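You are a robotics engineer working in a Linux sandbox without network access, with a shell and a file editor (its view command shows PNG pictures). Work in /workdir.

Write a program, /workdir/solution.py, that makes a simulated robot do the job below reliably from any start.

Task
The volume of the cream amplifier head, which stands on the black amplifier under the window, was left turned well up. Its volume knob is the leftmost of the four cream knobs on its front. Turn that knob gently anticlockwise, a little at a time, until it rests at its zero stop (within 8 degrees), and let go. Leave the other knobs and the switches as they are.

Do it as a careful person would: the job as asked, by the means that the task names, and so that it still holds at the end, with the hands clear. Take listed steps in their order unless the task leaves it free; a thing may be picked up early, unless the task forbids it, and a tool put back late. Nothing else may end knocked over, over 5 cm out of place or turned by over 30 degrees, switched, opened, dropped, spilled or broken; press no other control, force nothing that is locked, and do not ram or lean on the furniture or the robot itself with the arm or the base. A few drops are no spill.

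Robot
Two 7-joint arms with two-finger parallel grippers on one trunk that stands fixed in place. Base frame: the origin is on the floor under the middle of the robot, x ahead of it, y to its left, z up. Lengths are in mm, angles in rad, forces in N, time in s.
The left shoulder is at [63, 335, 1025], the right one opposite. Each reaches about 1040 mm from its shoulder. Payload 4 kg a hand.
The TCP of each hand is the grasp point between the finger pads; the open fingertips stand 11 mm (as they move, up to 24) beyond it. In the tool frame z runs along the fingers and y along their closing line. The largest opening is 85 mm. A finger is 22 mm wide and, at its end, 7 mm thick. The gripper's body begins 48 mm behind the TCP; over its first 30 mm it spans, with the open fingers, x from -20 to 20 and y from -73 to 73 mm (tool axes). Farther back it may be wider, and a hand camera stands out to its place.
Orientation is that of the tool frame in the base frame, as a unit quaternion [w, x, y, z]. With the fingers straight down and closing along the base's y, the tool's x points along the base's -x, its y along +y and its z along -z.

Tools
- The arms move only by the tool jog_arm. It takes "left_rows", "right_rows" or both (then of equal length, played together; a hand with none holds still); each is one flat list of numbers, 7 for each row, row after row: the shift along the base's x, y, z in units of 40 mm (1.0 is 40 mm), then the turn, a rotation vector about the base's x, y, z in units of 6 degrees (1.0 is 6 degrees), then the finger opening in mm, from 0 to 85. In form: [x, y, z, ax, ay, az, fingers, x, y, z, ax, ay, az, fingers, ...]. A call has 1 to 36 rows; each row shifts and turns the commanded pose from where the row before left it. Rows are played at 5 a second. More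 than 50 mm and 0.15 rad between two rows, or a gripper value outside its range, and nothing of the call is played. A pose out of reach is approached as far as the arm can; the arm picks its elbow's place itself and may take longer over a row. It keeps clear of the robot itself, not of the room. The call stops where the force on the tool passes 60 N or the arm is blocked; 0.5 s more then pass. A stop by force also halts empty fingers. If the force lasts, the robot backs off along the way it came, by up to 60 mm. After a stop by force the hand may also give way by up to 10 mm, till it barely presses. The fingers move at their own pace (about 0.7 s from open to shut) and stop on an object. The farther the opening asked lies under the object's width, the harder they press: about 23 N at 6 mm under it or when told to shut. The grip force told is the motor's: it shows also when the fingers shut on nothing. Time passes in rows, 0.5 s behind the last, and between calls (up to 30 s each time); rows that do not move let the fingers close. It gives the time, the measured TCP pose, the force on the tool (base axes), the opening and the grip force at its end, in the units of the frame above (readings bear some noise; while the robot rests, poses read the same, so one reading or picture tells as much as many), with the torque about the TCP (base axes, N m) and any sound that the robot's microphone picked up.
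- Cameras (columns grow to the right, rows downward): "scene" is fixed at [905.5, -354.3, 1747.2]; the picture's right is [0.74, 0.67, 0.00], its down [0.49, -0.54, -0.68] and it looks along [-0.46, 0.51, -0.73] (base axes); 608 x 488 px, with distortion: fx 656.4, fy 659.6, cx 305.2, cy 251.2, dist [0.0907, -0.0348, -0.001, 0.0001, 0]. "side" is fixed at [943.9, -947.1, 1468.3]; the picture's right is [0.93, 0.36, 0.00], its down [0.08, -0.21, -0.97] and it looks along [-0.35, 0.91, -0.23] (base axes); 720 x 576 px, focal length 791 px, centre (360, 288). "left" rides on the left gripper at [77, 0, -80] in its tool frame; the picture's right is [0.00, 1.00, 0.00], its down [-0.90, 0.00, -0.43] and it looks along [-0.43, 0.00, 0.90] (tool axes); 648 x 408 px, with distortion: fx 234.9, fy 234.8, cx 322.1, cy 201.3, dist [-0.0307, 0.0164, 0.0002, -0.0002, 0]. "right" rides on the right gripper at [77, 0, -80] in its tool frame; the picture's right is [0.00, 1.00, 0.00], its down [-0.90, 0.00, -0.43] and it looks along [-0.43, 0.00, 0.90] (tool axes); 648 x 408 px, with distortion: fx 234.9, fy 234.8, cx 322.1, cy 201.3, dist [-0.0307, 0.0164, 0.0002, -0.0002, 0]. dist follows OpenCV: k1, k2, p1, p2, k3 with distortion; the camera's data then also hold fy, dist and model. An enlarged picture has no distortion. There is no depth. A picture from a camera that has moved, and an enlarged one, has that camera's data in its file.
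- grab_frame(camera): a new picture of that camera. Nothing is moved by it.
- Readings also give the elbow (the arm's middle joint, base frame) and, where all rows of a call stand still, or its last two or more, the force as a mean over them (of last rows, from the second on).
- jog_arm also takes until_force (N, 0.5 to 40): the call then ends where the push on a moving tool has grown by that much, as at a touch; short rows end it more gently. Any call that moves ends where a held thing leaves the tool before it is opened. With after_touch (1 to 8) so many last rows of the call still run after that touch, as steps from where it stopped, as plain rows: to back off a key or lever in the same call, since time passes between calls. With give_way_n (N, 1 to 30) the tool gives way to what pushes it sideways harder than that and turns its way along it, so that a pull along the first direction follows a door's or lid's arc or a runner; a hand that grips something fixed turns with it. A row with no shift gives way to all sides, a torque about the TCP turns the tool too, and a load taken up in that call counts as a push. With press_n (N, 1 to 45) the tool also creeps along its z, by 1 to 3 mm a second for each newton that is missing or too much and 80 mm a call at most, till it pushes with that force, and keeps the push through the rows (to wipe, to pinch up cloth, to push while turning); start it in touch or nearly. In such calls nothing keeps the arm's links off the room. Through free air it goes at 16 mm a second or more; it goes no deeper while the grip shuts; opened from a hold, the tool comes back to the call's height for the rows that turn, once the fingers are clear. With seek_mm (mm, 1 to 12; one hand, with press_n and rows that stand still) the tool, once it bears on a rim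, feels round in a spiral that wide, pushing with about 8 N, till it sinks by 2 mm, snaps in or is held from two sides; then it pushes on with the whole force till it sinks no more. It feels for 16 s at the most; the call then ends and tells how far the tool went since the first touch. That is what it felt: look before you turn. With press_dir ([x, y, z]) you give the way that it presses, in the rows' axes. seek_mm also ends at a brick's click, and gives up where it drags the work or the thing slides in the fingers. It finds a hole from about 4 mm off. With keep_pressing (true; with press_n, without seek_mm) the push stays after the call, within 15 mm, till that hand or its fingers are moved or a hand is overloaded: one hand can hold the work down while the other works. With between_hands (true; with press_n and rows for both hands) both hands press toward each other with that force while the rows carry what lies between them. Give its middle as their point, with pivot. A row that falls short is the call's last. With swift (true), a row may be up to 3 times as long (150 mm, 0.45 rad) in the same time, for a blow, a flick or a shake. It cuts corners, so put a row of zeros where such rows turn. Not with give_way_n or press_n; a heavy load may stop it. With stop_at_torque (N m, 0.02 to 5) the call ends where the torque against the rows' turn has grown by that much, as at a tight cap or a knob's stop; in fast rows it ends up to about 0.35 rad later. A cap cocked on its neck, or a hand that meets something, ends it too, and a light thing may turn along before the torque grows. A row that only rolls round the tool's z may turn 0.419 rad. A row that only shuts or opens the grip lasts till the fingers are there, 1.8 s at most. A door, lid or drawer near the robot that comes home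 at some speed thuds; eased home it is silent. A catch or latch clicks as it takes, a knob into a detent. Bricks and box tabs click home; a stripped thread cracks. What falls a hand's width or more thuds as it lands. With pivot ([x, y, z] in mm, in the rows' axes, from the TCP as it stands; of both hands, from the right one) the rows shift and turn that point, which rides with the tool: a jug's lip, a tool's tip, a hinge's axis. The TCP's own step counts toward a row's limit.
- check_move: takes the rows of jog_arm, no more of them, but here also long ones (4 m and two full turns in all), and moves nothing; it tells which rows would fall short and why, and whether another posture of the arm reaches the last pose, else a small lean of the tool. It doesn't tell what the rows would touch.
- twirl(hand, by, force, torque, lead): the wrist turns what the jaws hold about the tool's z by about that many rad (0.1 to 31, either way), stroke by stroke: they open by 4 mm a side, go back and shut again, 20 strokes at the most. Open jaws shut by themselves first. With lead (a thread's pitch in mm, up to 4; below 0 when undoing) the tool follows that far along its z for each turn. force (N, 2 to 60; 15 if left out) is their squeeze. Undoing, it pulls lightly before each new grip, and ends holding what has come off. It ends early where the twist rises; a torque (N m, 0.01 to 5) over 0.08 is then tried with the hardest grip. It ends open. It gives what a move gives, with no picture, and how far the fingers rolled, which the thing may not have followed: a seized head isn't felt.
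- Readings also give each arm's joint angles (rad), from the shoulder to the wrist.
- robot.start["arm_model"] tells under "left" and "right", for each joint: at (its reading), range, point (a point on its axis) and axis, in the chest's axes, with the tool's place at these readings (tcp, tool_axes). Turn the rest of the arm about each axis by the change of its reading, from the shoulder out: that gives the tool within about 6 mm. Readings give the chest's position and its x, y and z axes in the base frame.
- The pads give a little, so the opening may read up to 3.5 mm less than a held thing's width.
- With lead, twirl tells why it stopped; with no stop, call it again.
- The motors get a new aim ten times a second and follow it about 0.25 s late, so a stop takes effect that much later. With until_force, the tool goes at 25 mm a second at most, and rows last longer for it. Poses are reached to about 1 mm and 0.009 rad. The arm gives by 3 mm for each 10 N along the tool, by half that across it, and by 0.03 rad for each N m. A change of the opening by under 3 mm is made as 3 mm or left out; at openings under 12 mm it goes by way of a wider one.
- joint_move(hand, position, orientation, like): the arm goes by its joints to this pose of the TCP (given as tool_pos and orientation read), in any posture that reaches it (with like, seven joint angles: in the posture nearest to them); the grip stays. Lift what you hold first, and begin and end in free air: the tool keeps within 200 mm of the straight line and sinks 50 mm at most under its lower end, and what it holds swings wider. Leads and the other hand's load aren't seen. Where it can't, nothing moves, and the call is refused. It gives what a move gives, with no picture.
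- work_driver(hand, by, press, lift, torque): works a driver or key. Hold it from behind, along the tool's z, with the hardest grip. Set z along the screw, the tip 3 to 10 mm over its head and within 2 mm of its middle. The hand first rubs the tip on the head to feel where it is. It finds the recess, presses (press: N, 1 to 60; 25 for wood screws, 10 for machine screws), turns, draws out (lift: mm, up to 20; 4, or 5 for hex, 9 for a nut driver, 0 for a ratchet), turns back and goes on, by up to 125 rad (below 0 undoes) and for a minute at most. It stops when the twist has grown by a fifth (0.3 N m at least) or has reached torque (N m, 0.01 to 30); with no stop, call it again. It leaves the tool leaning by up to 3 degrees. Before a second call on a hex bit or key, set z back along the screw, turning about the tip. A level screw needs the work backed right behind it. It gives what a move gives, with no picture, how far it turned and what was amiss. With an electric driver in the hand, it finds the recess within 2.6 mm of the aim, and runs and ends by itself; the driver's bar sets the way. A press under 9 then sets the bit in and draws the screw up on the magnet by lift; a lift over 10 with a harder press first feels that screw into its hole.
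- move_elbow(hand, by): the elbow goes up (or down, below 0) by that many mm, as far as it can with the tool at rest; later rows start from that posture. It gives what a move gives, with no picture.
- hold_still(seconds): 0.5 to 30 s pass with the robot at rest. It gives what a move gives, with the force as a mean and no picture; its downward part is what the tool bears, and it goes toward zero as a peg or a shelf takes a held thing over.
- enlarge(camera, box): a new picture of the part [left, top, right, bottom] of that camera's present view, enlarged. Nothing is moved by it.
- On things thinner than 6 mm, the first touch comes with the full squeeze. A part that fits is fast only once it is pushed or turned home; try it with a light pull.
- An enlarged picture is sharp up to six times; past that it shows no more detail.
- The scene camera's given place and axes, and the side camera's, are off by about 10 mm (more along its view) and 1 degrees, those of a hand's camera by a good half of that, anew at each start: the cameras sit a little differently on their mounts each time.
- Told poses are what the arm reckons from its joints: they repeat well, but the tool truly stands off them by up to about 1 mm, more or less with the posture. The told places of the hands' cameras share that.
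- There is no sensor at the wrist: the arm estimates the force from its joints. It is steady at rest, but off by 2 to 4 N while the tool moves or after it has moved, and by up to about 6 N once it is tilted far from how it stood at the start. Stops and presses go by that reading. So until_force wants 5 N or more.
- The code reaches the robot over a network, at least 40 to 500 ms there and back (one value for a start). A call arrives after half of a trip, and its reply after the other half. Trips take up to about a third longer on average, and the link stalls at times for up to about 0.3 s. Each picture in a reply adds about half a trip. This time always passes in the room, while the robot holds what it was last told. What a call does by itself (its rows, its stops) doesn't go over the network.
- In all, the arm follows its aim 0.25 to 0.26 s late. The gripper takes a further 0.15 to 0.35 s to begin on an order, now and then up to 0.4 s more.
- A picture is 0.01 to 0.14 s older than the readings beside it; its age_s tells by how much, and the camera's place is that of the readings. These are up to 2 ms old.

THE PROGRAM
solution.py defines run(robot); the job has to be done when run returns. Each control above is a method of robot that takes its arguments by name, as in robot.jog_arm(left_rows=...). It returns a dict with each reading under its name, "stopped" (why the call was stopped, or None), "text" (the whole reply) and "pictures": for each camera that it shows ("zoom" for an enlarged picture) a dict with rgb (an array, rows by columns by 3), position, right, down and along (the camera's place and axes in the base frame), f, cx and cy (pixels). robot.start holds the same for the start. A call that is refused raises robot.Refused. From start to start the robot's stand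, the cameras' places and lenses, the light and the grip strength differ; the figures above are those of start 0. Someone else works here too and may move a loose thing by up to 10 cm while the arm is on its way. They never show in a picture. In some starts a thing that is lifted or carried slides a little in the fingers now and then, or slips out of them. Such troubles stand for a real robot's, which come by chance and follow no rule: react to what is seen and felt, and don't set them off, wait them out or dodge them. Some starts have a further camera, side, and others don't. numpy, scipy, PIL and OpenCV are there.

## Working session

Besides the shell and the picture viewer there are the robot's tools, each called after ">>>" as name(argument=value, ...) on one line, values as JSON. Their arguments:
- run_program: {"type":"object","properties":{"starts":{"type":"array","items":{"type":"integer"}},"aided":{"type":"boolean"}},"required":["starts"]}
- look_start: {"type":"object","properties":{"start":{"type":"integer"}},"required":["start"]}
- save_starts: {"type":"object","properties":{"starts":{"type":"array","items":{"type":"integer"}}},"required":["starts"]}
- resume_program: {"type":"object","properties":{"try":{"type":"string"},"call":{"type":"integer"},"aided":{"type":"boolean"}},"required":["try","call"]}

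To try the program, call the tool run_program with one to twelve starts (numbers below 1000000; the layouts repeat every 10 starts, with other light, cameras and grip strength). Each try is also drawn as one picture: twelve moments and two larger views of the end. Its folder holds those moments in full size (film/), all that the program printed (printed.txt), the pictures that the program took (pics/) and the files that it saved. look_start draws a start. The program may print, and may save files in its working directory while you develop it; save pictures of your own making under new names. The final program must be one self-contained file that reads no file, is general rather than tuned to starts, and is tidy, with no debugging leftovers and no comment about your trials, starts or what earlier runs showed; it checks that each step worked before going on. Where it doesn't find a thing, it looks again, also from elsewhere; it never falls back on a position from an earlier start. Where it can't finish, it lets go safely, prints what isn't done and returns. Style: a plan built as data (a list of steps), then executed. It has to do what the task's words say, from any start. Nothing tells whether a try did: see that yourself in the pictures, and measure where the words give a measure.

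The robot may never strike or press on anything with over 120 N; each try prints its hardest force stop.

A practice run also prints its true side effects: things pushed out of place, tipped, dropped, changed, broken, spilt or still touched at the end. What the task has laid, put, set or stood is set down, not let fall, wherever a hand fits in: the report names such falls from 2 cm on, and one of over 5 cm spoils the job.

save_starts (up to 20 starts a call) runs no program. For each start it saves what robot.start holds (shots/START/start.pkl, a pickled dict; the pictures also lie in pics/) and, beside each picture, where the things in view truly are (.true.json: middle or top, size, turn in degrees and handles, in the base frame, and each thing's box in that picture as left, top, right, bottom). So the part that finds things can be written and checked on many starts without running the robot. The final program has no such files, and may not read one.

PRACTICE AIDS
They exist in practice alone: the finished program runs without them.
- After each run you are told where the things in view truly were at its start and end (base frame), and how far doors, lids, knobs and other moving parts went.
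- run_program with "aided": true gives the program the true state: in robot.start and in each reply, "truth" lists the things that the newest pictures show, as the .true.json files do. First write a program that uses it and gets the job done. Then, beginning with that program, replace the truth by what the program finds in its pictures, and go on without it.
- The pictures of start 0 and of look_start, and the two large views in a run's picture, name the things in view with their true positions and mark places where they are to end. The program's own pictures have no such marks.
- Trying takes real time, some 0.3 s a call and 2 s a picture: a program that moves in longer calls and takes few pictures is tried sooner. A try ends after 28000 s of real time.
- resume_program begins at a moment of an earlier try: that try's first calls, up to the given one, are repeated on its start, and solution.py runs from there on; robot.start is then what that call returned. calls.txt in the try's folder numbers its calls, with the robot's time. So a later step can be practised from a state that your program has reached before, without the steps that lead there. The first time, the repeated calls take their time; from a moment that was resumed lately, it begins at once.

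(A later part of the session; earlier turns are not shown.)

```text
truly, at the end (base frame, mm): cream amp head volume knob middle [819.0, 80.0, 1109.0], turned to 0.7 degrees (shut 0.0, open 270.0); cream amp head treble knob middle [863.0, 35.0, 1109.0], turned to 135.0 degrees (shut 0.0, open 270.0); cream amp head bass knob middle [907.0, -9.0, 1109.0], turned to 135.0 degrees (shut 0.0, open 270.0); load box load knob middle [925.0, 44.0, 1184.0], turned to 135.0 degrees (shut 0.0, open 270.0); cream amp head reverb knob middle [951.0, -53.0, 1109.0], turned to -0.0 degrees (shut 0.0, open 270.0); load box level knob middle [957.0, 17.0, 1184.0], turned to 135.0 degrees (shut 0.0, open 270.0); seat amp volume knob middle [843.0, 42.0, 876.0], turned to -0.0 degrees (shut 0.0, open 270.0); load box middle [955.0, 106.0, 1179.0], turned -41.0 degrees; seat amp treble knob middle [882.0, 2.0, 876.0], turned to 135.0 degrees (shut 0.0, open 270.0); cream amp head standby switch middle [999.0, -94.0, 1110.0], turned to -7.0 degrees (shut -7.0, open 7.0); seat amp bass knob middle [922.0, -38.0, 876.0], turned to 135.0 degrees (shut 0.0, open 270.0); seat amp reverb knob middle [962.0, -78.0, 876.0], turned to -0.0 degrees (shut 0.0, open 270.0); cream amp head power switch middle [1048.0, -142.0, 1110.0], turned to -7.0 degrees (shut -7.0, open 7.0); tape box middle [680.0, 344.0, 1042.0], turned -45.0 degrees; tape box middle [654.0, 348.0, 1042.0], turned -45.0 degrees; seat amp standby switch middle [1005.0, -114.0, 877.0], turned to -7.0 degrees (shut -7.0, open 7.0)
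truly, parts that move: cream amp head volume knob turns from 0 (shut) to 270 (open) degrees: 210 at the start, 0.7 to 210 on the way, 0.7 at the end; cream amp head treble knob turns from 0 (shut) to 270 (open) degrees: 135 at the start, 135 to 135 on the way, 135 at the end; cream amp head bass knob turns from 0 (shut) to 270 (open) degrees: 135 at the start, 135 to 135 on the way, 135 at the end; cream amp head reverb knob turns from 0 (shut) to 270 (open) degrees: -0 at the start, -0 to -0 on the way, -0 at the end; cream amp head standby switch turns from -7 (shut) to 7 (open) degrees: -7 at the start, -7 to -7 on the way, -7 at the end; seat amp volume knob turns from 0 (shut) to 270 (open) degrees: -0 at the start, -0 to -0 on the way, -0 at the end; load box load knob turns from 0 (shut) to 270 (open) degrees: 135 at the start, 135 to 135 on the way, 135 at the end; seat amp treble knob turns from 0 (shut) to 270 (open) degrees: 135 at the start, 135 to 135 on the way, 135 at the end
The volume knob rests at its stop; its pointer reads +0.2 degrees.

start 7445: the program ran to its end; ended at 96 s after 66 calls; force stops 0; side effects: none; picture: runs/013_start7445/film.png
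truly, at the start (base frame, mm): cream amp head volume knob middle [783.0, -27.0, 1109.0], turned to 210.0 degrees (shut 0.0, open 270.0); tape box middle [618.0, 242.0, 1042.0], turned -45.0 degrees; tape box middle [596.0, 281.0, 1042.0], turned -45.0 degrees; tape box middle [616.0, 270.0, 1042.0], turned -45.0 degrees; tape box middle [645.0, 238.0, 1042.0], turned -45.0 degrees; turntable speed knob middle [490.0, 199.0, 1542.0], turned to 0.0 degrees (shut 0.0, open 60.0); boxed record set middle [527.0, 420.0, 1104.0], turned -45.0 degrees; record album middle [512.0, 434.0, 1103.0], turned -45.0 degrees; record album middle [498.0, 447.0, 1103.0], turned -45.0 degrees; record album middle [511.0, 446.0, 1103.0], turned -45.0 degrees; record album middle [494.0, 457.0, 1104.0], turned -45.0 degrees; record album middle [476.0, 466.0, 1104.0], turned -45.0 degrees; record album middle [491.0, 467.0, 1104.0], turned -45.0 degrees; record album middle [471.0, 475.0, 1105.0], turned -45.0 degrees; record album middle [463.0, 481.0, 1105.0], turned -45.0 degrees; record album middle [458.0, 490.0, 1105.0], turned -45.0 degrees
truly, at the end (base frame, mm): cream amp head volume knob middle [783.0, -27.0, 1109.0], turned to 0.6 degrees (shut 0.0, open 270.0); cream amp head treble knob middle [827.0, -71.0, 1109.0], turned to 135.0 degrees (shut 0.0, open 270.0); cream amp head bass knob middle [872.0, -115.0, 1109.0], turned to 135.0 degrees (shut 0.0, open 270.0); load box load knob middle [890.0, -62.0, 1184.0], turned to 135.0 degrees (shut 0.0, open 270.0); cream amp head reverb knob middle [916.0, -159.0, 1109.0], turned to -0.0 degrees (shut 0.0, open 270.0); load box level knob middle [921.0, -89.0, 1184.0], turned to 135.0 degrees (shut 0.0, open 270.0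); seat amp volume knob middle [807.0, -65.0, 876.0], turned to -0.0 degrees (shut 0.0, open 270.0); load box middle [919.0, 0.0, 1179.0], turned -41.0 degrees; seat amp treble knob middle [847.0, -104.0, 876.0], turned to 135.0 degrees (shut 0.0, open 270.0); cream amp head standby switch middle [964.0, -200.0, 1110.0], turned to -7.0 degrees (shut -7.0, open 7.0); seat amp bass knob middle [887.0, -144.0, 876.0], turned to 135.0 degrees (shut 0.0, open 270.0); tape box middle [618.0, 242.0, 1042.0], turned -45.0 degrees; tape box middle [596.0, 281.0, 1042.0], turned -45.0 degrees; seat amp reverb knob middle [926.0, -184.0, 876.0], turned to -0.0 degrees (shut 0.0, open 270.0); tape box middle [616.0, 270.0, 1042.0], turned -45.0 degrees; cream amp head power switch middle [1012.0, -248.0, 1110.0], turned to -7.0 degrees (shut -7.0, open 7.0)
truly, parts that move: cream amp head volume knob turns from 0 (shut) to 270 (open) degrees: 210 at the start, 0.6 to 211.2 on the way, 0.6 at the end; turntable speed knob turns from 0 (shut) to 60 (open) degrees: 0 at the start, 0 to 0 on the way, 0 at the end; cream amp head treble knob turns from 0 (shut) to 270 (open) degrees: 135 at the start, 135 to 135 on the way, 135 at the end; cream amp head bass knob turns from 0 (shut) to 270 (open) degrees: 135 at the start, 135 to 135 on the way, 135 at the end; cream amp head reverb knob turns from 0 (shut) to 270 (open) degrees: -0 at the start, -0 to -0 on the way, -0 at the end; load box load knob turns from 0 (shut) to 270 (open) degrees: 135 at the start, 135 to 135 on the way, 135 at the end; load box level knob turns from 0 (shut) to 270 (open) degrees: 135 at the start, 135 to 135 on the way, 135 at the end; seat amp volume knob turns from 0 (shut) to 270 (open) degrees: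 -0 at the start, -0 to -0 on the way, -0 at the end
The volume knob rests at its stop; its pointer reads +0.6 degrees.

start 8556: the program ran to its end; ended at 117 s after 66 calls; force stops 0; side effects: none; picture: runs/013_start8556/film.png
truly, at the start (base frame, mm): cream amp head volume knob middle [819.0, 9.0, 1109.0], turned to 210.0 degrees (shut 0.0, open 270.0); tape box middle [654.0, 277.0, 1042.0], turned -45.0 degrees; tape box middle [631.0, 316.0, 1042.0], turned -45.0 degrees; tape box middle [651.0, 305.0, 1042.0], turned -45.0 degrees; tape box middle [680.0, 273.0, 1042.0], turned -45.0 degrees; boxed record set middle [562.0, 455.0, 1104.0], turned -45.0 degrees; record album middle [547.0, 469.0, 1103.0], turned -45.0 degrees; record album middle [533.0, 482.0, 1103.0], turned -45.0 degrees; record album middle [546.0, 481.0, 1103.0], turned -45.0 degrees
truly, at the end (base frame, mm): cream amp head volume knob middle [819.0, 9.0, 1109.0], turned to 0.0 degrees (shut 0.0, open 270.0); cream amp head treble knob middle [863.0, -35.0, 1109.0], turned to 135.0 degrees (shut 0.0, open 270.0); cream amp head bass knob middle [907.0, -80.0, 1109.0], turned to 135.0 degrees (shut 0.0, open 270.0); load box load knob middle [925.0, -26.0, 1184.0], turned to 135.0 degrees (shut 0.0, open 270.0); cream amp head reverb knob middle [951.0, -124.0, 1109.0], turned to -0.0 degrees (shut 0.0, open 270.0); load box level knob middle [957.0, -54.0, 1184.0], turned to 135.0 degrees (shut 0.0, open 270.0); seat amp volume knob middle [843.0, -29.0, 876.0], turned to -0.0 degrees (shut 0.0, open 270.0); load box middle [955.0, 35.0, 1179.0], turned -41.0 degrees; seat amp treble knob middle [882.0, -69.0, 876.0], turned to 135.0 degrees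 (shut 0.0, open 270.0); cream amp head standby switch middle [999.0, -164.0, 1110.0], turned to -7.0 degrees (shut -7.0, open 7.0); seat amp bass knob middle [922.0, -109.0, 876.0], turned to 135.0 degrees (shut 0.0, open 270.0); seat amp reverb knob middle [962.0, -149.0, 876.0], turned to -0.0 degrees (shut 0.0, open 270.0); cream amp head power switch middle [1048.0, -213.0, 1110.0], turned to -7.0 degrees (shut -7.0, open 7.0); tape box middle [680.0, 273.0, 1042.0], turned -45.0 degrees; seat amp standby switch middle [1005.0, -185.0, 877.0], turned to -7.0 degrees (shut -7.0, open 7.0); tape box middle [654.0, 277.0, 1042.0], turned -45.0 degrees
truly, parts that move: cream amp head volume knob turns from 0 (shut) to 270 (open) degrees: 210 at the start, -0 to 210.4 on the way, 0 at the end; cream amp head treble knob turns from 0 (shut) to 270 (open) degrees: 135 at the start, 135 to 135 on the way, 135 at the end; cream amp head bass knob turns from 0 (shut) to 270 (open) degrees: 135 at the start, 135 to 135 on the way, 135 at the end; cream amp head reverb knob turns from 0 (shut) to 270 (open) degrees: -0 at the start, -0 to -0 on the way, -0 at the end; load box load knob turns from 0 (shut) to 270 (open) degrees: 135 at the start, 135 to 135 on the way, 135 at the end; load box level knob turns from 0 (shut) to 270 (open) degrees: 135 at the start, 135 to 135 on the way, 135 at the end; seat amp volume knob turns from 0 (shut) to 270 (open) degrees: -0 at the start, -0 to -0 on the way, -0 at the end; seat amp treble knob turns from 0 (shut) to 270 (open) degrees: 135 at the start, 135 to 135 on the way, 135 at the end
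The volume knob rests at its stop; its pointer reads -0.2 degrees.

start 9667: the program ran to its end; ended at 108 s after 66 calls; force stops 0; side effects: none; picture: runs/013_start9667/film.png
truly, at the start (base frame, mm): cream amp head volume knob middle [783.0, 44.0, 1109.0], turned to 210.0 degrees (shut 0.0, open 270.0); tape box middle [618.0, 313.0, 1042.0], turned -45.0 degrees; tape box middle [596.0, 351.0, 1042.0], turned -45.0 degrees; tape box middle [616.0, 340.0, 1042.0], turned -45.0 degrees; tape box middle [645.0, 309.0, 1042.0], turned -45.0 degrees; boxed record set middle [527.0, 490.0, 1104.0], turned -45.0 degrees; record album middle [512.0, 504.0, 1103.0], turned -45.0 degrees; record album middle [498.0, 517.0, 1103.0], turned -45.0 degrees; record album middle [511.0, 517.0, 1103.0], turned -45.0 degrees; record album middle [494.0, 528.0, 1104.0], turned -45.0 degrees; record album middle [476.0, 537.0, 1104.0], turned -45.0 degrees
truly, at the end (base frame, mm): cream amp head volume knob middle [783.0, 44.0, 1109.0], turned to 1.0 degrees (shut 0.0, open 270.0); cream amp head treble knob middle [827.0, 0.0, 1109.0], turned to 135.0 degrees (shut 0.0, open 270.0); cream amp head bass knob middle [872.0, -44.0, 1109.0], turned to 135.0 degrees (shut 0.0, open 270.0); load box load knob middle [890.0, 9.0, 1184.0], turned to 135.0 degrees (shut 0.0, open 270.0); cream amp head reverb knob middle [916.0, -88.0, 1109.0], turned to -0.0 degrees (shut 0.0, open 270.0); load box level knob middle [921.0, -18.0, 1184.0], turned to 135.0 degrees (shut 0.0, open 270.0); seat amp volume knob middle [807.0, 6.0, 876.0], turned to -0.0 degrees (shut 0.0, open 270.0); load box middle [919.0, 71.0, 1179.0], turned -41.0 degrees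; seat amp treble knob middle [847.0, -34.0, 876.0], turned to 135.0 degrees (shut 0.0, open 270.0); cream amp head standby switch middle [964.0, -129.0, 1110.0], turned to -7.0 degrees (shut -7.0, open 7.0); seat amp bass knob middle [887.0, -73.0, 876.0], turned to 135.0 degrees (shut 0.0, open 270.0); seat amp reverb knob middle [926.0, -113.0, 876.0], turned to -0.0 degrees (shut 0.0, open 270.0); cream amp head power switch middle [1012.0, -178.0, 1110.0], turned to -7.0 degrees (shut -7.0, open 7.0); tape box middle [618.0, 313.0, 1042.0], turned -45.0 degrees; tape box middle [596.0, 351.0, 1042.0], turned -45.0 degrees; tape box middle [645.0, 309.0, 1042.0], turned -45.0 degrees
truly, parts that move: cream amp head volume knob turns from 0 (shut) to 270 (open) degrees: 210 at the start, 1 to 210.5 on the way, 1 at the end; cream amp head treble knob turns from 0 (shut) to 270 (open) degrees: 135 at the start, 135 to 135 on the way, 135 at the end; cream amp head bass knob turns from 0 (shut) to 270 (open) degrees: 135 at the start, 135 to 135 on the way, 135 at the end; cream amp head reverb knob turns from 0 (shut) to 270 (open) degrees: -0 at the start, -0 to -0 on the way, -0 at the end; load box load knob turns from 0 (shut) to 270 (open) degrees: 135 at the start, 135 to 135 on the way, 135 at the end; cream amp head standby switch turns from -7 (shut) to 7 (open) degrees: -7 at the start, -7 to -7 on the way, -7 at the end; load box level knob turns from 0 (shut) to 270 (open) degrees: 135 at the start, 135 to 135 on the way, 135 at the end; seat amp volume knob turns from 0 (shut) to 270 (open) degrees: -0 at the start, -0 to -0 on the way, -0 at the end
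The volume knob rests at its stop; its pointer reads +1.1 degrees.

start 10778: the program ran to its end; ended at 101 s after 66 calls; force stops 0; side effects: none; picture: runs/013_start10778/film.png
truly, at the start (base frame, mm): cream amp head volume knob middle [819.0, 80.0, 1109.0], turned to 210.0 degrees (shut 0.0, open 270.0); tape box middle [654.0, 348.0, 1042.0], turned -45.0 degrees; tape box middle [632.0, 387.0, 1042.0], turned -45.0 degrees; tape box middle [651.0, 376.0, 1042.0], turned -45.0 degrees; tape box middle [680.0, 344.0, 1042.0], turned -45.0 degrees; boxed record set middle [562.0, 526.0, 1104.0], turned -45.0 degrees; record album middle [547.0, 540.0, 1103.0], turned -45.0 degrees; record album middle [533.0, 553.0, 1103.0], turned -45.0 degrees; record album middle [546.0, 552.0, 1103.0], turned -45.0 degrees; record album middle [530.0, 563.0, 1104.0], turned -45.0 degrees
truly, at the end (base frame, mm): cream amp head volume knob middle [819.0, 80.0, 1109.0], turned to 0.2 degrees (shut 0.0, open 270.0); cream amp head treble knob middle [863.0, 35.0, 1109.0], turned to 135.0 degrees (shut 0.0, open 270.0); cream amp head bass knob middle [907.0, -9.0, 1109.0], turned to 135.0 degrees (shut 0.0, open 270.0); load box load knob middle [925.0, 44.0, 1184.0], turned to 135.0 degrees (shut 0.0, open 270.0); cream amp head reverb knob middle [951.0, -53.0, 1109.0], turned to -0.0 degrees (shut 0.0, open 270.0); load box level knob middle [957.0, 17.0, 1184.0], turned to 135.0 degrees (shut 0.0, open 270.0); seat amp volume knob middle [843.0, 42.0, 876.0], turned to -0.0 degrees (shut 0.0, open 270.0); load box middle [955.0, 106.0, 1179.0], turned -41.0 degrees; seat amp treble knob middle [882.0, 2.0, 876.0], turned to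 135.0 degrees (shut 0.0, open 270.0); cream amp head standby switch middle [999.0, -94.0, 1110.0], turned to -7.0 degrees (shut -7.0, open 7.0); seat amp bass knob middle [922.0, -38.0, 876.0], turned to 135.0 degrees (shut 0.0, open 270.0); seat amp reverb knob middle [962.0, -78.0, 876.0], turned to -0.0 degrees (shut 0.0, open 270.0); cream amp head power switch middle [1048.0, -142.0, 1110.0], turned to -7.0 degrees (shut -7.0, open 7.0); tape box middle [680.0, 344.0, 1042.0], turned -45.0 degrees; seat amp standby switch middle [1005.0, -114.0, 877.0], turned to -7.0 degrees (shut -7.0, open 7.0); tape box middle [654.0, 348.0, 1042.0], turned -45.0 degrees
truly, parts that move: cream amp head volume knob turns from 0 (shut) to 270 (open) degrees: 210 at the start, 0.2 to 210.4 on the way, 0.2 at the end; cream amp head treble knob turns from 0 (shut) to 270 (open) degrees: 135 at the start, 135 to 135 on the way, 135 at the end; cream amp head bass knob turns from 0 (shut) to 270 (open) degrees: 135 at the start, 135 to 135 on the way, 135 at the end; cream amp head reverb knob turns from 0 (shut) to 270 (open) degrees: -0 at the start, -0 to -0 on the way, -0 at the end; cream amp head standby switch turns from -7 (shut) to 7 (open) degrees: -7 at the start, -7 to -7 on the way, -7 at the end; seat amp volume knob turns from 0 (shut) to 270 (open) degrees: -0 at the start, -0 to -0 on the way, -0 at the end; load box load knob turns from 0 (shut) to 270 (open) degrees: 135 at the start, 135 to 135 on the way, 135 at the end; seat amp treble knob turns from 0 (shut) to 270 (open) degrees: 135 at the start, 135 to 135 on the way, 135 at the end
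The volume knob rests at its stop; its pointer reads +0.1 degrees.

start 21889: the program ran to its end; ended at 104 s after 66 calls; force stops 0; side effects: none; picture: runs/013_start21889/film.png
truly, at the start (base frame, mm): cream amp head volume knob middle [783.0, -27.0, 1109.0], turned to 210.0 degrees (shut 0.0, open 270.0); tape box middle [618.0, 242.0, 1042.0], turned -45.0 degrees; tape box middle [596.0, 281.0, 1042.0], turned -45.0 degrees; tape box middle [616.0, 270.0, 1042.0], turned -45.0 degrees; tape box middle [645.0, 238.0, 1042.0], turned -45.0 degrees; turntable speed knob middle [490.0, 199.0, 1542.0], turned to 0.0 degrees (shut 0.0, open 60.0); boxed record set middle [527.0, 420.0, 1104.0], turned -45.0 degrees; record album middle [512.0, 434.0, 1103.0], turned -45.0 degrees; record album middle [498.0, 447.0, 1103.0], turned -45.0 degrees; record album middle [511.0, 446.0, 1103.0], turned -45.0 degrees; record album middle [494.0, 457.0, 1104.0], turned -45.0 degrees; record album middle [476.0, 466.0, 1104.0], turned -45.0 degrees; record album middle [491.0, 467.0, 1104.0], turned -45.0 degrees; record album middle [471.0, 475.0, 1105.0], turned -45.0 degrees; record album middle [463.0, 481.0, 1105.0], turned -45.0 degrees; record album middle [458.0, 490.0, 1105.0], turned -45.0 degrees
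truly, at the end (base frame, mm): cream amp head volume knob middle [783.0, -27.0, 1109.0], turned to 0.0 degrees (shut 0.0, open 270.0); cream amp head treble knob middle [827.0, -71.0, 1109.0], turned to 135.0 degrees (shut 0.0, open 270.0); cream amp head bass knob middle [872.0, -115.0, 1109.0], turned to 135.0 degrees (shut 0.0, open 270.0); load box load knob middle [890.0, -62.0, 1184.0], turned to 135.0 degrees (shut 0.0, open 270.0); cream amp head reverb knob middle [916.0, -159.0, 1109.0], turned to -0.0 degrees (shut 0.0, open 270.0); load box level knob middle [921.0, -89.0, 1184.0], turned to 135.0 degrees (shut 0.0, open 270.0); seat amp volume knob middle [807.0, -65.0, 876.0], turned to -0.0 degrees (shut 0.0, open 270.0); load box middle [919.0, 0.0, 1179.0], turned -41.0 degrees; seat amp treble knob middle [847.0, -104.0, 876.0], turned to 135.0 degrees (shut 0.0, open 270.0); cream amp head standby switch middle [964.0, -200.0, 1110.0], turned to -7.0 degrees (shut -7.0, open 7.0); seat amp bass knob middle [887.0, -144.0, 876.0], turned to 135.0 degrees (shut 0.0, open 270.0); tape box middle [618.0, 242.0, 1042.0], turned -45.0 degrees; tape box middle [596.0, 281.0, 1042.0], turned -45.0 degrees; seat amp reverb knob middle [926.0, -184.0, 876.0], turned to -0.0 degrees (shut 0.0, open 270.0); tape box middle [616.0, 270.0, 1042.0], turned -45.0 degrees; cream amp head power switch middle [1012.0, -248.0, 1110.0], turned to -7.0 degrees (shut -7.0, open 7.0)
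truly, parts that move: cream amp head volume knob turns from 0 (shut) to 270 (open) degrees: 210 at the start, -0 to 210.2 on the way, 0 at the end; turntable speed knob turns from 0 (shut) to 60 (open) degrees: 0 at the start, 0 to 0 on the way, 0 at the end; cream amp head treble knob turns from 0 (shut) to 270 (open) degrees: 135 at the start, 135 to 135 on the way, 135 at the end; cream amp head bass knob turns from 0 (shut) to 270 (open) degrees: 135 at the start, 135 to 135 on the way, 135 at the end; cream amp head reverb knob turns from 0 (shut) to 270 (open) degrees: -0 at the start, -0 to -0 on the way, -0 at the end; load box load knob turns from 0 (shut) to 270 (open) degrees: 135 at the start, 135 to 135 on the way, 135 at the end; seat amp volume knob turns from 0 (shut) to 270 (open) degrees: -0 at the start, -0 to -0 on the way, -0 at the end; load box level knob turns from 0 (shut) to 270 (open) degrees: 135 at the start, 135 to 135 on the way, 135 at the end
The volume knob rests at its stop; its pointer reads -0.2 degrees.

start 32990: the program ran to its end; ended at 95 s after 71 calls; force stops 0; side effects: none; picture: runs/013_start32990/film.png
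truly, at the start (base frame, mm): cream amp head volume knob middle [819.0, 80.0, 1109.0], turned to 210.0 degrees (shut 0.0, open 270.0); tape box middle [654.0, 348.0, 1042.0], turned -45.0 degrees; tape box middle [632.0, 387.0, 1042.0], turned -45.0 degrees; tape box middle [651.0, 376.0, 1042.0], turned -45.0 degrees; tape box middle [680.0, 344.0, 1042.0], turned -45.0 degrees
truly, at the end (base frame, mm): cream amp head volume knob middle [819.0, 80.0, 1109.0], turned to 0.0 degrees (shut 0.0, open 270.0); cream amp head treble knob middle [863.0, 35.0, 1109.0], turned to 135.0 degrees (shut 0.0, open 270.0); cream amp head bass knob middle [907.0, -9.0, 1109.0], turned to 135.0 degrees (shut 0.0, open 270.0); load box load knob middle [925.0, 44.0, 1184.0], turned to 135.0 degrees (shut 0.0, open 270.0); cream amp head reverb knob middle [951.0, -53.0, 1109.0], turned to -0.0 degrees (shut 0.0, open 270.0); load box level knob middle [957.0, 17.0, 1184.0], turned to 135.0 degrees (shut 0.0, open 270.0); seat amp volume knob middle [843.0, 42.0, 876.0], turned to -0.0 degrees (shut 0.0, open 270.0); load box middle [955.0, 106.0, 1179.0], turned -41.0 degrees; seat amp treble knob middle [882.0, 2.0, 876.0], turned to 135.0 degrees (shut 0.0, open 270.0); cream amp head standby switch middle [999.0, -94.0, 1110.0], turned to -7.0 degrees (shut -7.0, open 7.0); seat amp bass knob middle [922.0, -38.0, 876.0], turned to 135.0 degrees (shut 0.0, open 270.0); seat amp reverb knob middle [962.0, -78.0, 876.0], turned to -0.0 degrees (shut 0.0, open 270.0); cream amp head power switch middle [1048.0, -142.0, 1110.0], turned to -7.0 degrees (shut -7.0, open 7.0); tape box middle [680.0, 344.0, 1042.0], turned -45.0 degrees; seat amp standby switch middle [1005.0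, -114.0, 877.0], turned to -7.0 degrees (shut -7.0, open 7.0); tape box middle [654.0, 348.0, 1042.0], turned -45.0 degrees
truly, parts that move: cream amp head volume knob turns from 0 (shut) to 270 (open) degrees: 210 at the start, -0 to 210.4 on the way, 0 at the end; cream amp head treble knob turns from 0 (shut) to 270 (open) degrees: 135 at the start, 135 to 135 on the way, 135 at the end; cream amp head bass knob turns from 0 (shut) to 270 (open) degrees: 135 at the start, 135 to 135 on the way, 135 at the end; cream amp head reverb knob turns from 0 (shut) to 270 (open) degrees: -0 at the start, -0 to -0 on the way, -0 at the end; cream amp head standby switch turns from -7 (shut) to 7 (open) degrees: -7 at the start, -7 to -7 on the way, -7 at the end; seat amp volume knob turns from 0 (shut) to 270 (open) degrees: -0 at the start, -0 to -0 on the way, -0 at the end; load box load knob turns from 0 (shut) to 270 (open) degrees: 135 at the start, 135 to 135 on the way, 135 at the end; seat amp treble knob turns from 0 (shut) to 270 (open) degrees: 135 at the start, 135 to 135 on the way, 135 at the end
The volume knob rests at its stop; its pointer reads -0.3 degrees.

start 443101: the program ran to its end; ended at 100 s after 71 calls; force stops 0; side effects: none; picture: runs/013_start443101/film.png
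truly, at the start (base frame, mm): cream amp head volume knob middle [783.0, -27.0, 1109.0], turned to 210.0 degrees (shut 0.0, open 270.0); tape box middle [618.0, 242.0, 1042.0], turned -45.0 degrees; tape box middle [596.0, 281.0, 1042.0], turned -45.0 degrees; tape box middle [616.0, 270.0, 1042.0], turned -45.0 degrees; tape box middle [645.0, 238.0, 1042.0], turned -45.0 degrees; turntable speed knob middle [490.0, 199.0, 1542.0], turned to 0.0 degrees (shut 0.0, open 60.0); boxed record set middle [527.0, 420.0, 1104.0], turned -45.0 degrees; record album middle [512.0, 434.0, 1103.0], turned -45.0 degrees; record album middle [498.0, 447.0, 1103.0], turned -45.0 degrees; record album middle [511.0, 446.0, 1103.0], turned -45.0 degrees; record album middle [494.0, 457.0, 1104.0], turned -45.0 degrees; record album middle [476.0, 466.0, 1104.0], turned -45.0 degrees; record album middle [491.0, 467.0, 1104.0], turned -45.0 degrees; record album middle [471.0, 475.0, 1105.0], turned -45.0 degrees; record album middle [463.0, 481.0, 1105.0], turned -45.0 degrees; record album middle [458.0, 490.0, 1105.0], turned -45.0 degrees
truly, at the end (base frame, mm): cream amp head volume knob middle [783.0, -27.0, 1109.0], turned to 0.0 degrees (shut 0.0, open 270.0); cream amp head treble knob middle [827.0, -71.0, 1109.0], turned to 135.0 degrees (shut 0.0, open 270.0); cream amp head bass knob middle [872.0, -115.0, 1109.0], turned to 135.0 degrees (shut 0.0, open 270.0); load box load knob middle [890.0, -62.0, 1184.0], turned to 135.0 degrees (shut 0.0, open 270.0); cream amp head reverb knob middle [916.0, -159.0, 1109.0], turned to -0.0 degrees (shut 0.0, open 270.0); load box level knob middle [921.0, -89.0, 1184.0], turned to 135.0 degrees (shut 0.0, open 270.0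); seat amp volume knob middle [807.0, -65.0, 876.0], turned to -0.0 degrees (shut 0.0, open 270.0); load box middle [919.0, 0.0, 1179.0], turned -41.0 degrees; seat amp treble knob middle [847.0, -104.0, 876.0], turned to 135.0 degrees (shut 0.0, open 270.0); cream amp head standby switch middle [964.0, -200.0, 1110.0], turned to -7.0 degrees (shut -7.0, open 7.0); seat amp bass knob middle [887.0, -144.0, 876.0], turned to 135.0 degrees (shut 0.0, open 270.0); seat amp reverb knob middle [926.0, -184.0, 876.0], turned to -0.0 degrees (shut 0.0, open 270.0); tape box middle [618.0, 242.0, 1042.0], turned -45.0 degrees; tape box middle [596.0, 281.0, 1042.0], turned -45.0 degrees; cream amp head power switch middle [1012.0, -248.0, 1110.0], turned to -7.0 degrees (shut -7.0, open 7.0); tape box middle [616.0, 270.0, 1042.0], turned -45.0 degrees
truly, parts that move: cream amp head volume knob turns from 0 (shut) to 270 (open) degrees: 210 at the start, 0 to 210.4 on the way, 0 at the end; turntable speed knob turns from 0 (shut) to 60 (open) degrees: 0 at the start, 0 to 0 on the way, 0 at the end; cream amp head treble knob turns from 0 (shut) to 270 (open) degrees: 135 at the start, 135 to 135 on the way, 135 at the end; cream amp head bass knob turns from 0 (shut) to 270 (open) degrees: 135 at the start, 135 to 135 on the way, 135 at the end; cream amp head reverb knob turns from 0 (shut) to 270 (open) degrees: -0 at the start, -0 to -0 on the way, -0 at the end; load box load knob turns from 0 (shut) to 270 (open) degrees: 135 at the start, 135 to 135 on the way, 135 at the end; load box level knob turns from 0 (shut) to 270 (open) degrees: 135 at the start, 135 to 135 on the way, 135 at the end; seat amp volume knob turns from 0 (shut) to 270 (open) degrees: -0 at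 the start, -0 to -0 on the way, -0 at the end
The volume knob rests at its stop; its pointer reads -0.3 degrees.

start 954218: the program ran to its end; ended at 121 s after 66 calls; force stops 0; side effects: none; picture: runs/013_start954218/film.png
truly, at the start (base frame, mm): cream amp head volume knob middle [819.0, 80.0, 1109.0], turned to 210.0 degrees (shut 0.0, open 270.0); turntable speed knob middle [525.0, 306.0, 1542.0], turned to 0.0 degrees (shut 0.0, open 60.0); tape box middle [654.0, 348.0, 1042.0], turned -45.0 degrees; tape box middle [632.0, 387.0, 1042.0], turned -45.0 degrees; tape box middle [651.0, 376.0, 1042.0], turned -45.0 degrees; tape box middle [680.0, 344.0, 1042.0], turned -45.0 degrees
truly, at the end (base frame, mm): cream amp head volume knob middle [819.0, 80.0, 1109.0], turned to 0.2 degrees (shut 0.0, open 270.0); cream amp head treble knob middle [863.0, 35.0, 1109.0], turned to 135.0 degrees (shut 0.0, open 270.0); cream amp head bass knob middle [907.0, -9.0, 1109.0], turned to 135.0 degrees (shut 0.0, open 270.0); load box load knob middle [925.0, 44.0, 1184.0], turned to 135.0 degrees (shut 0.0, open 270.0); cream amp head reverb knob middle [951.0, -53.0, 1109.0], turned to -0.0 degrees (shut 0.0, open 270.0); load box level knob middle [957.0, 17.0, 1184.0], turned to 135.0 degrees (shut 0.0, open 270.0); seat amp volume knob middle [843.0, 42.0, 876.0], turned to -0.0 degrees (shut 0.0, open 270.0); load box middle [955.0, 106.0, 1179.0], turned -41.0 degrees; seat amp treble knob middle [882.0, 2.0, 876.0], turned to 135.0 degrees (shut 0.0, open 270.0); cream amp head standby switch middle [999.0, -94.0, 1110.0], turned to -7.0 degrees (shut -7.0, open 7.0); seat amp bass knob middle [922.0, -38.0, 876.0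], turned to 135.0 degrees (shut 0.0, open 270.0); seat amp reverb knob middle [962.0, -78.0, 876.0], turned to -0.0 degrees (shut 0.0, open 270.0); cream amp head power switch middle [1048.0, -142.0, 1110.0], turned to -7.0 degrees (shut -7.0, open 7.0); tape box middle [680.0, 344.0, 1042.0], turned -45.0 degrees; tape box middle [654.0, 348.0, 1042.0], turned -45.0 degrees; seat amp standby switch middle [1005.0, -114.0, 877.0], turned to -7.0 degrees (shut -7.0, open 7.0)
truly, parts that move: cream amp head volume knob turns from 0 (shut) to 270 (open) degrees: 210 at the start, 0.2 to 210.7 on the way, 0.2 at the end; turntable speed knob turns from 0 (shut) to 60 (open) degrees: 0 at the start, 0 to 0 on the way, 0 at the end; cream amp head treble knob turns from 0 (shut) to 270 (open) degrees: 135 at the start, 135 to 135 on the way, 135 at the end; cream amp head bass knob turns from 0 (shut) to 270 (open) degrees: 135 at the start, 135 to 135 on the way, 135 at the end; cream amp head reverb knob turns from 0 (shut) to 270 (open) degrees: -0 at the start, -0 to -0 on the way, -0 at the end; cream amp head standby switch turns from -7 (shut) to 7 (open) degrees: -7 at the start, -7 to -7 on the way, -7 at the end; seat amp volume knob turns from 0 (shut) to 270 (open) degrees: -0 at the start, -0 to -0 on the way, -0 at the end; load box load knob turns from 0 (shut) to 270 (open) degrees: 135 at the start, 135 to 135 on the way, 135 at the end
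The volume knob rests at its stop; its pointer reads +0.0 degrees.
```

```bash
cd /workdir && cmp solution.py runs/013_start954218/solution.py && echo "solution.py is the tested file"
python3 - <<'EOF'
import glob
from PIL import Image
for s in (32990, 443101):
    rows = [l.split() for l in open(f'runs/013_start{s}/calls.txt') if l[0].isdigit()]
    t = {int(r[0]): float(r[1]) for r in rows}
    print(s, 'turning call durations', [round(t[i] - t[i-1], 1) for i in range(23, 66, 5)])
files = [sorted(glob.glob(d + '/pics/*_zoom.png'))[-1] for d in sorted(glob.glob('runs/013_start*'))]
sheet = Image.new('RGB', (6 * 200, 2 * 200))
for i, f in enumerate(files):
    sheet.paste(Image.open(f).convert('RGB').resize((200, 200)), (i % 6 * 200, i // 6 * 200))
sheet.save('tmp/final_knobs.png')
EOF
grep -n "#" solution.py | cut -c1-130
```

```text
solution.py is the tested file
32990 turning call durations [2.2, 2.4, 2.2, 1.9, 2.3, 2.6, 2.3, 1.2, 2.4]
443101 turning call durations [2.3, 2.3, 2.3, 2.6, 1.4, 2.3, 2.2, 1.7, 2.3]
20:# The amplifier: four knobs in a level row, with 270 degree scales centred on upright.
24:# The hand.
29:# How far the camera may sit off its told place: shift (mm), turn (rad), focal length (share).
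32:# Places close to the robot from which to search: (TCP, heading).
41:# Views of the volume knob that also reveal how the camera sits: (swing, roll).
44:# Distances of the TCP from the panel; at the knob the fingertips stay FINGERTIP_GAP off it.
51:# Turning: ordinary strokes end short of zero; the last one creeps a little past it, onto the stop.
57:# The torque (N m) that ends a stroke; the next one is used if the pointer shows that it was not the stop.
59:# How far the fingers are asked to close under the knob's width; the firm grip is used if they slip.
75:# ---------------------------------------------------------------- geometry
154:# ---------------------------------------------------------------- finding the row
222:# ---------------------------------------------------------------- measuring the knob
272:        # An outline's place is less certain than its shape: it shares the arm's error.
296:    # The bar's place tells the side; the edges that run along it tell the angle finely.
308:# ---------------------------------------------------------------- the right hand
382:# ---------------------------------------------------------------- the job
```

View /workdir/tmp/final_knobs.png

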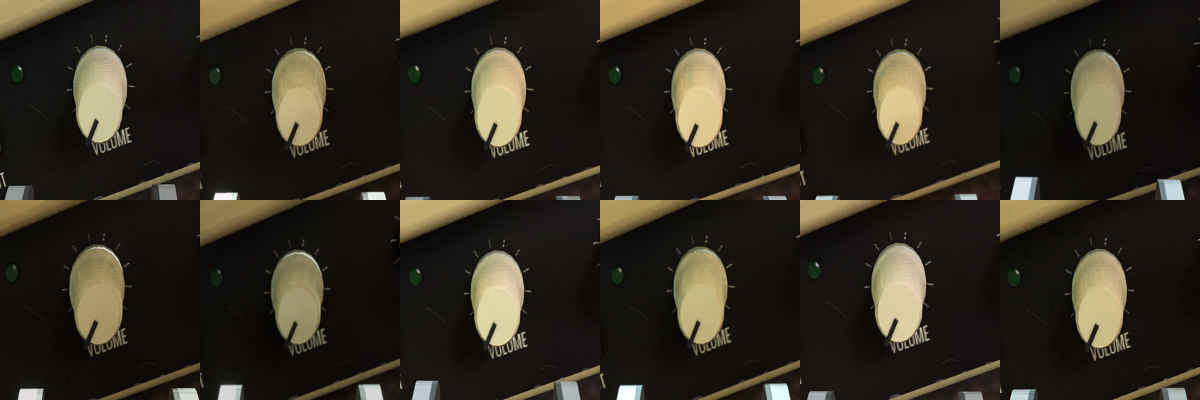

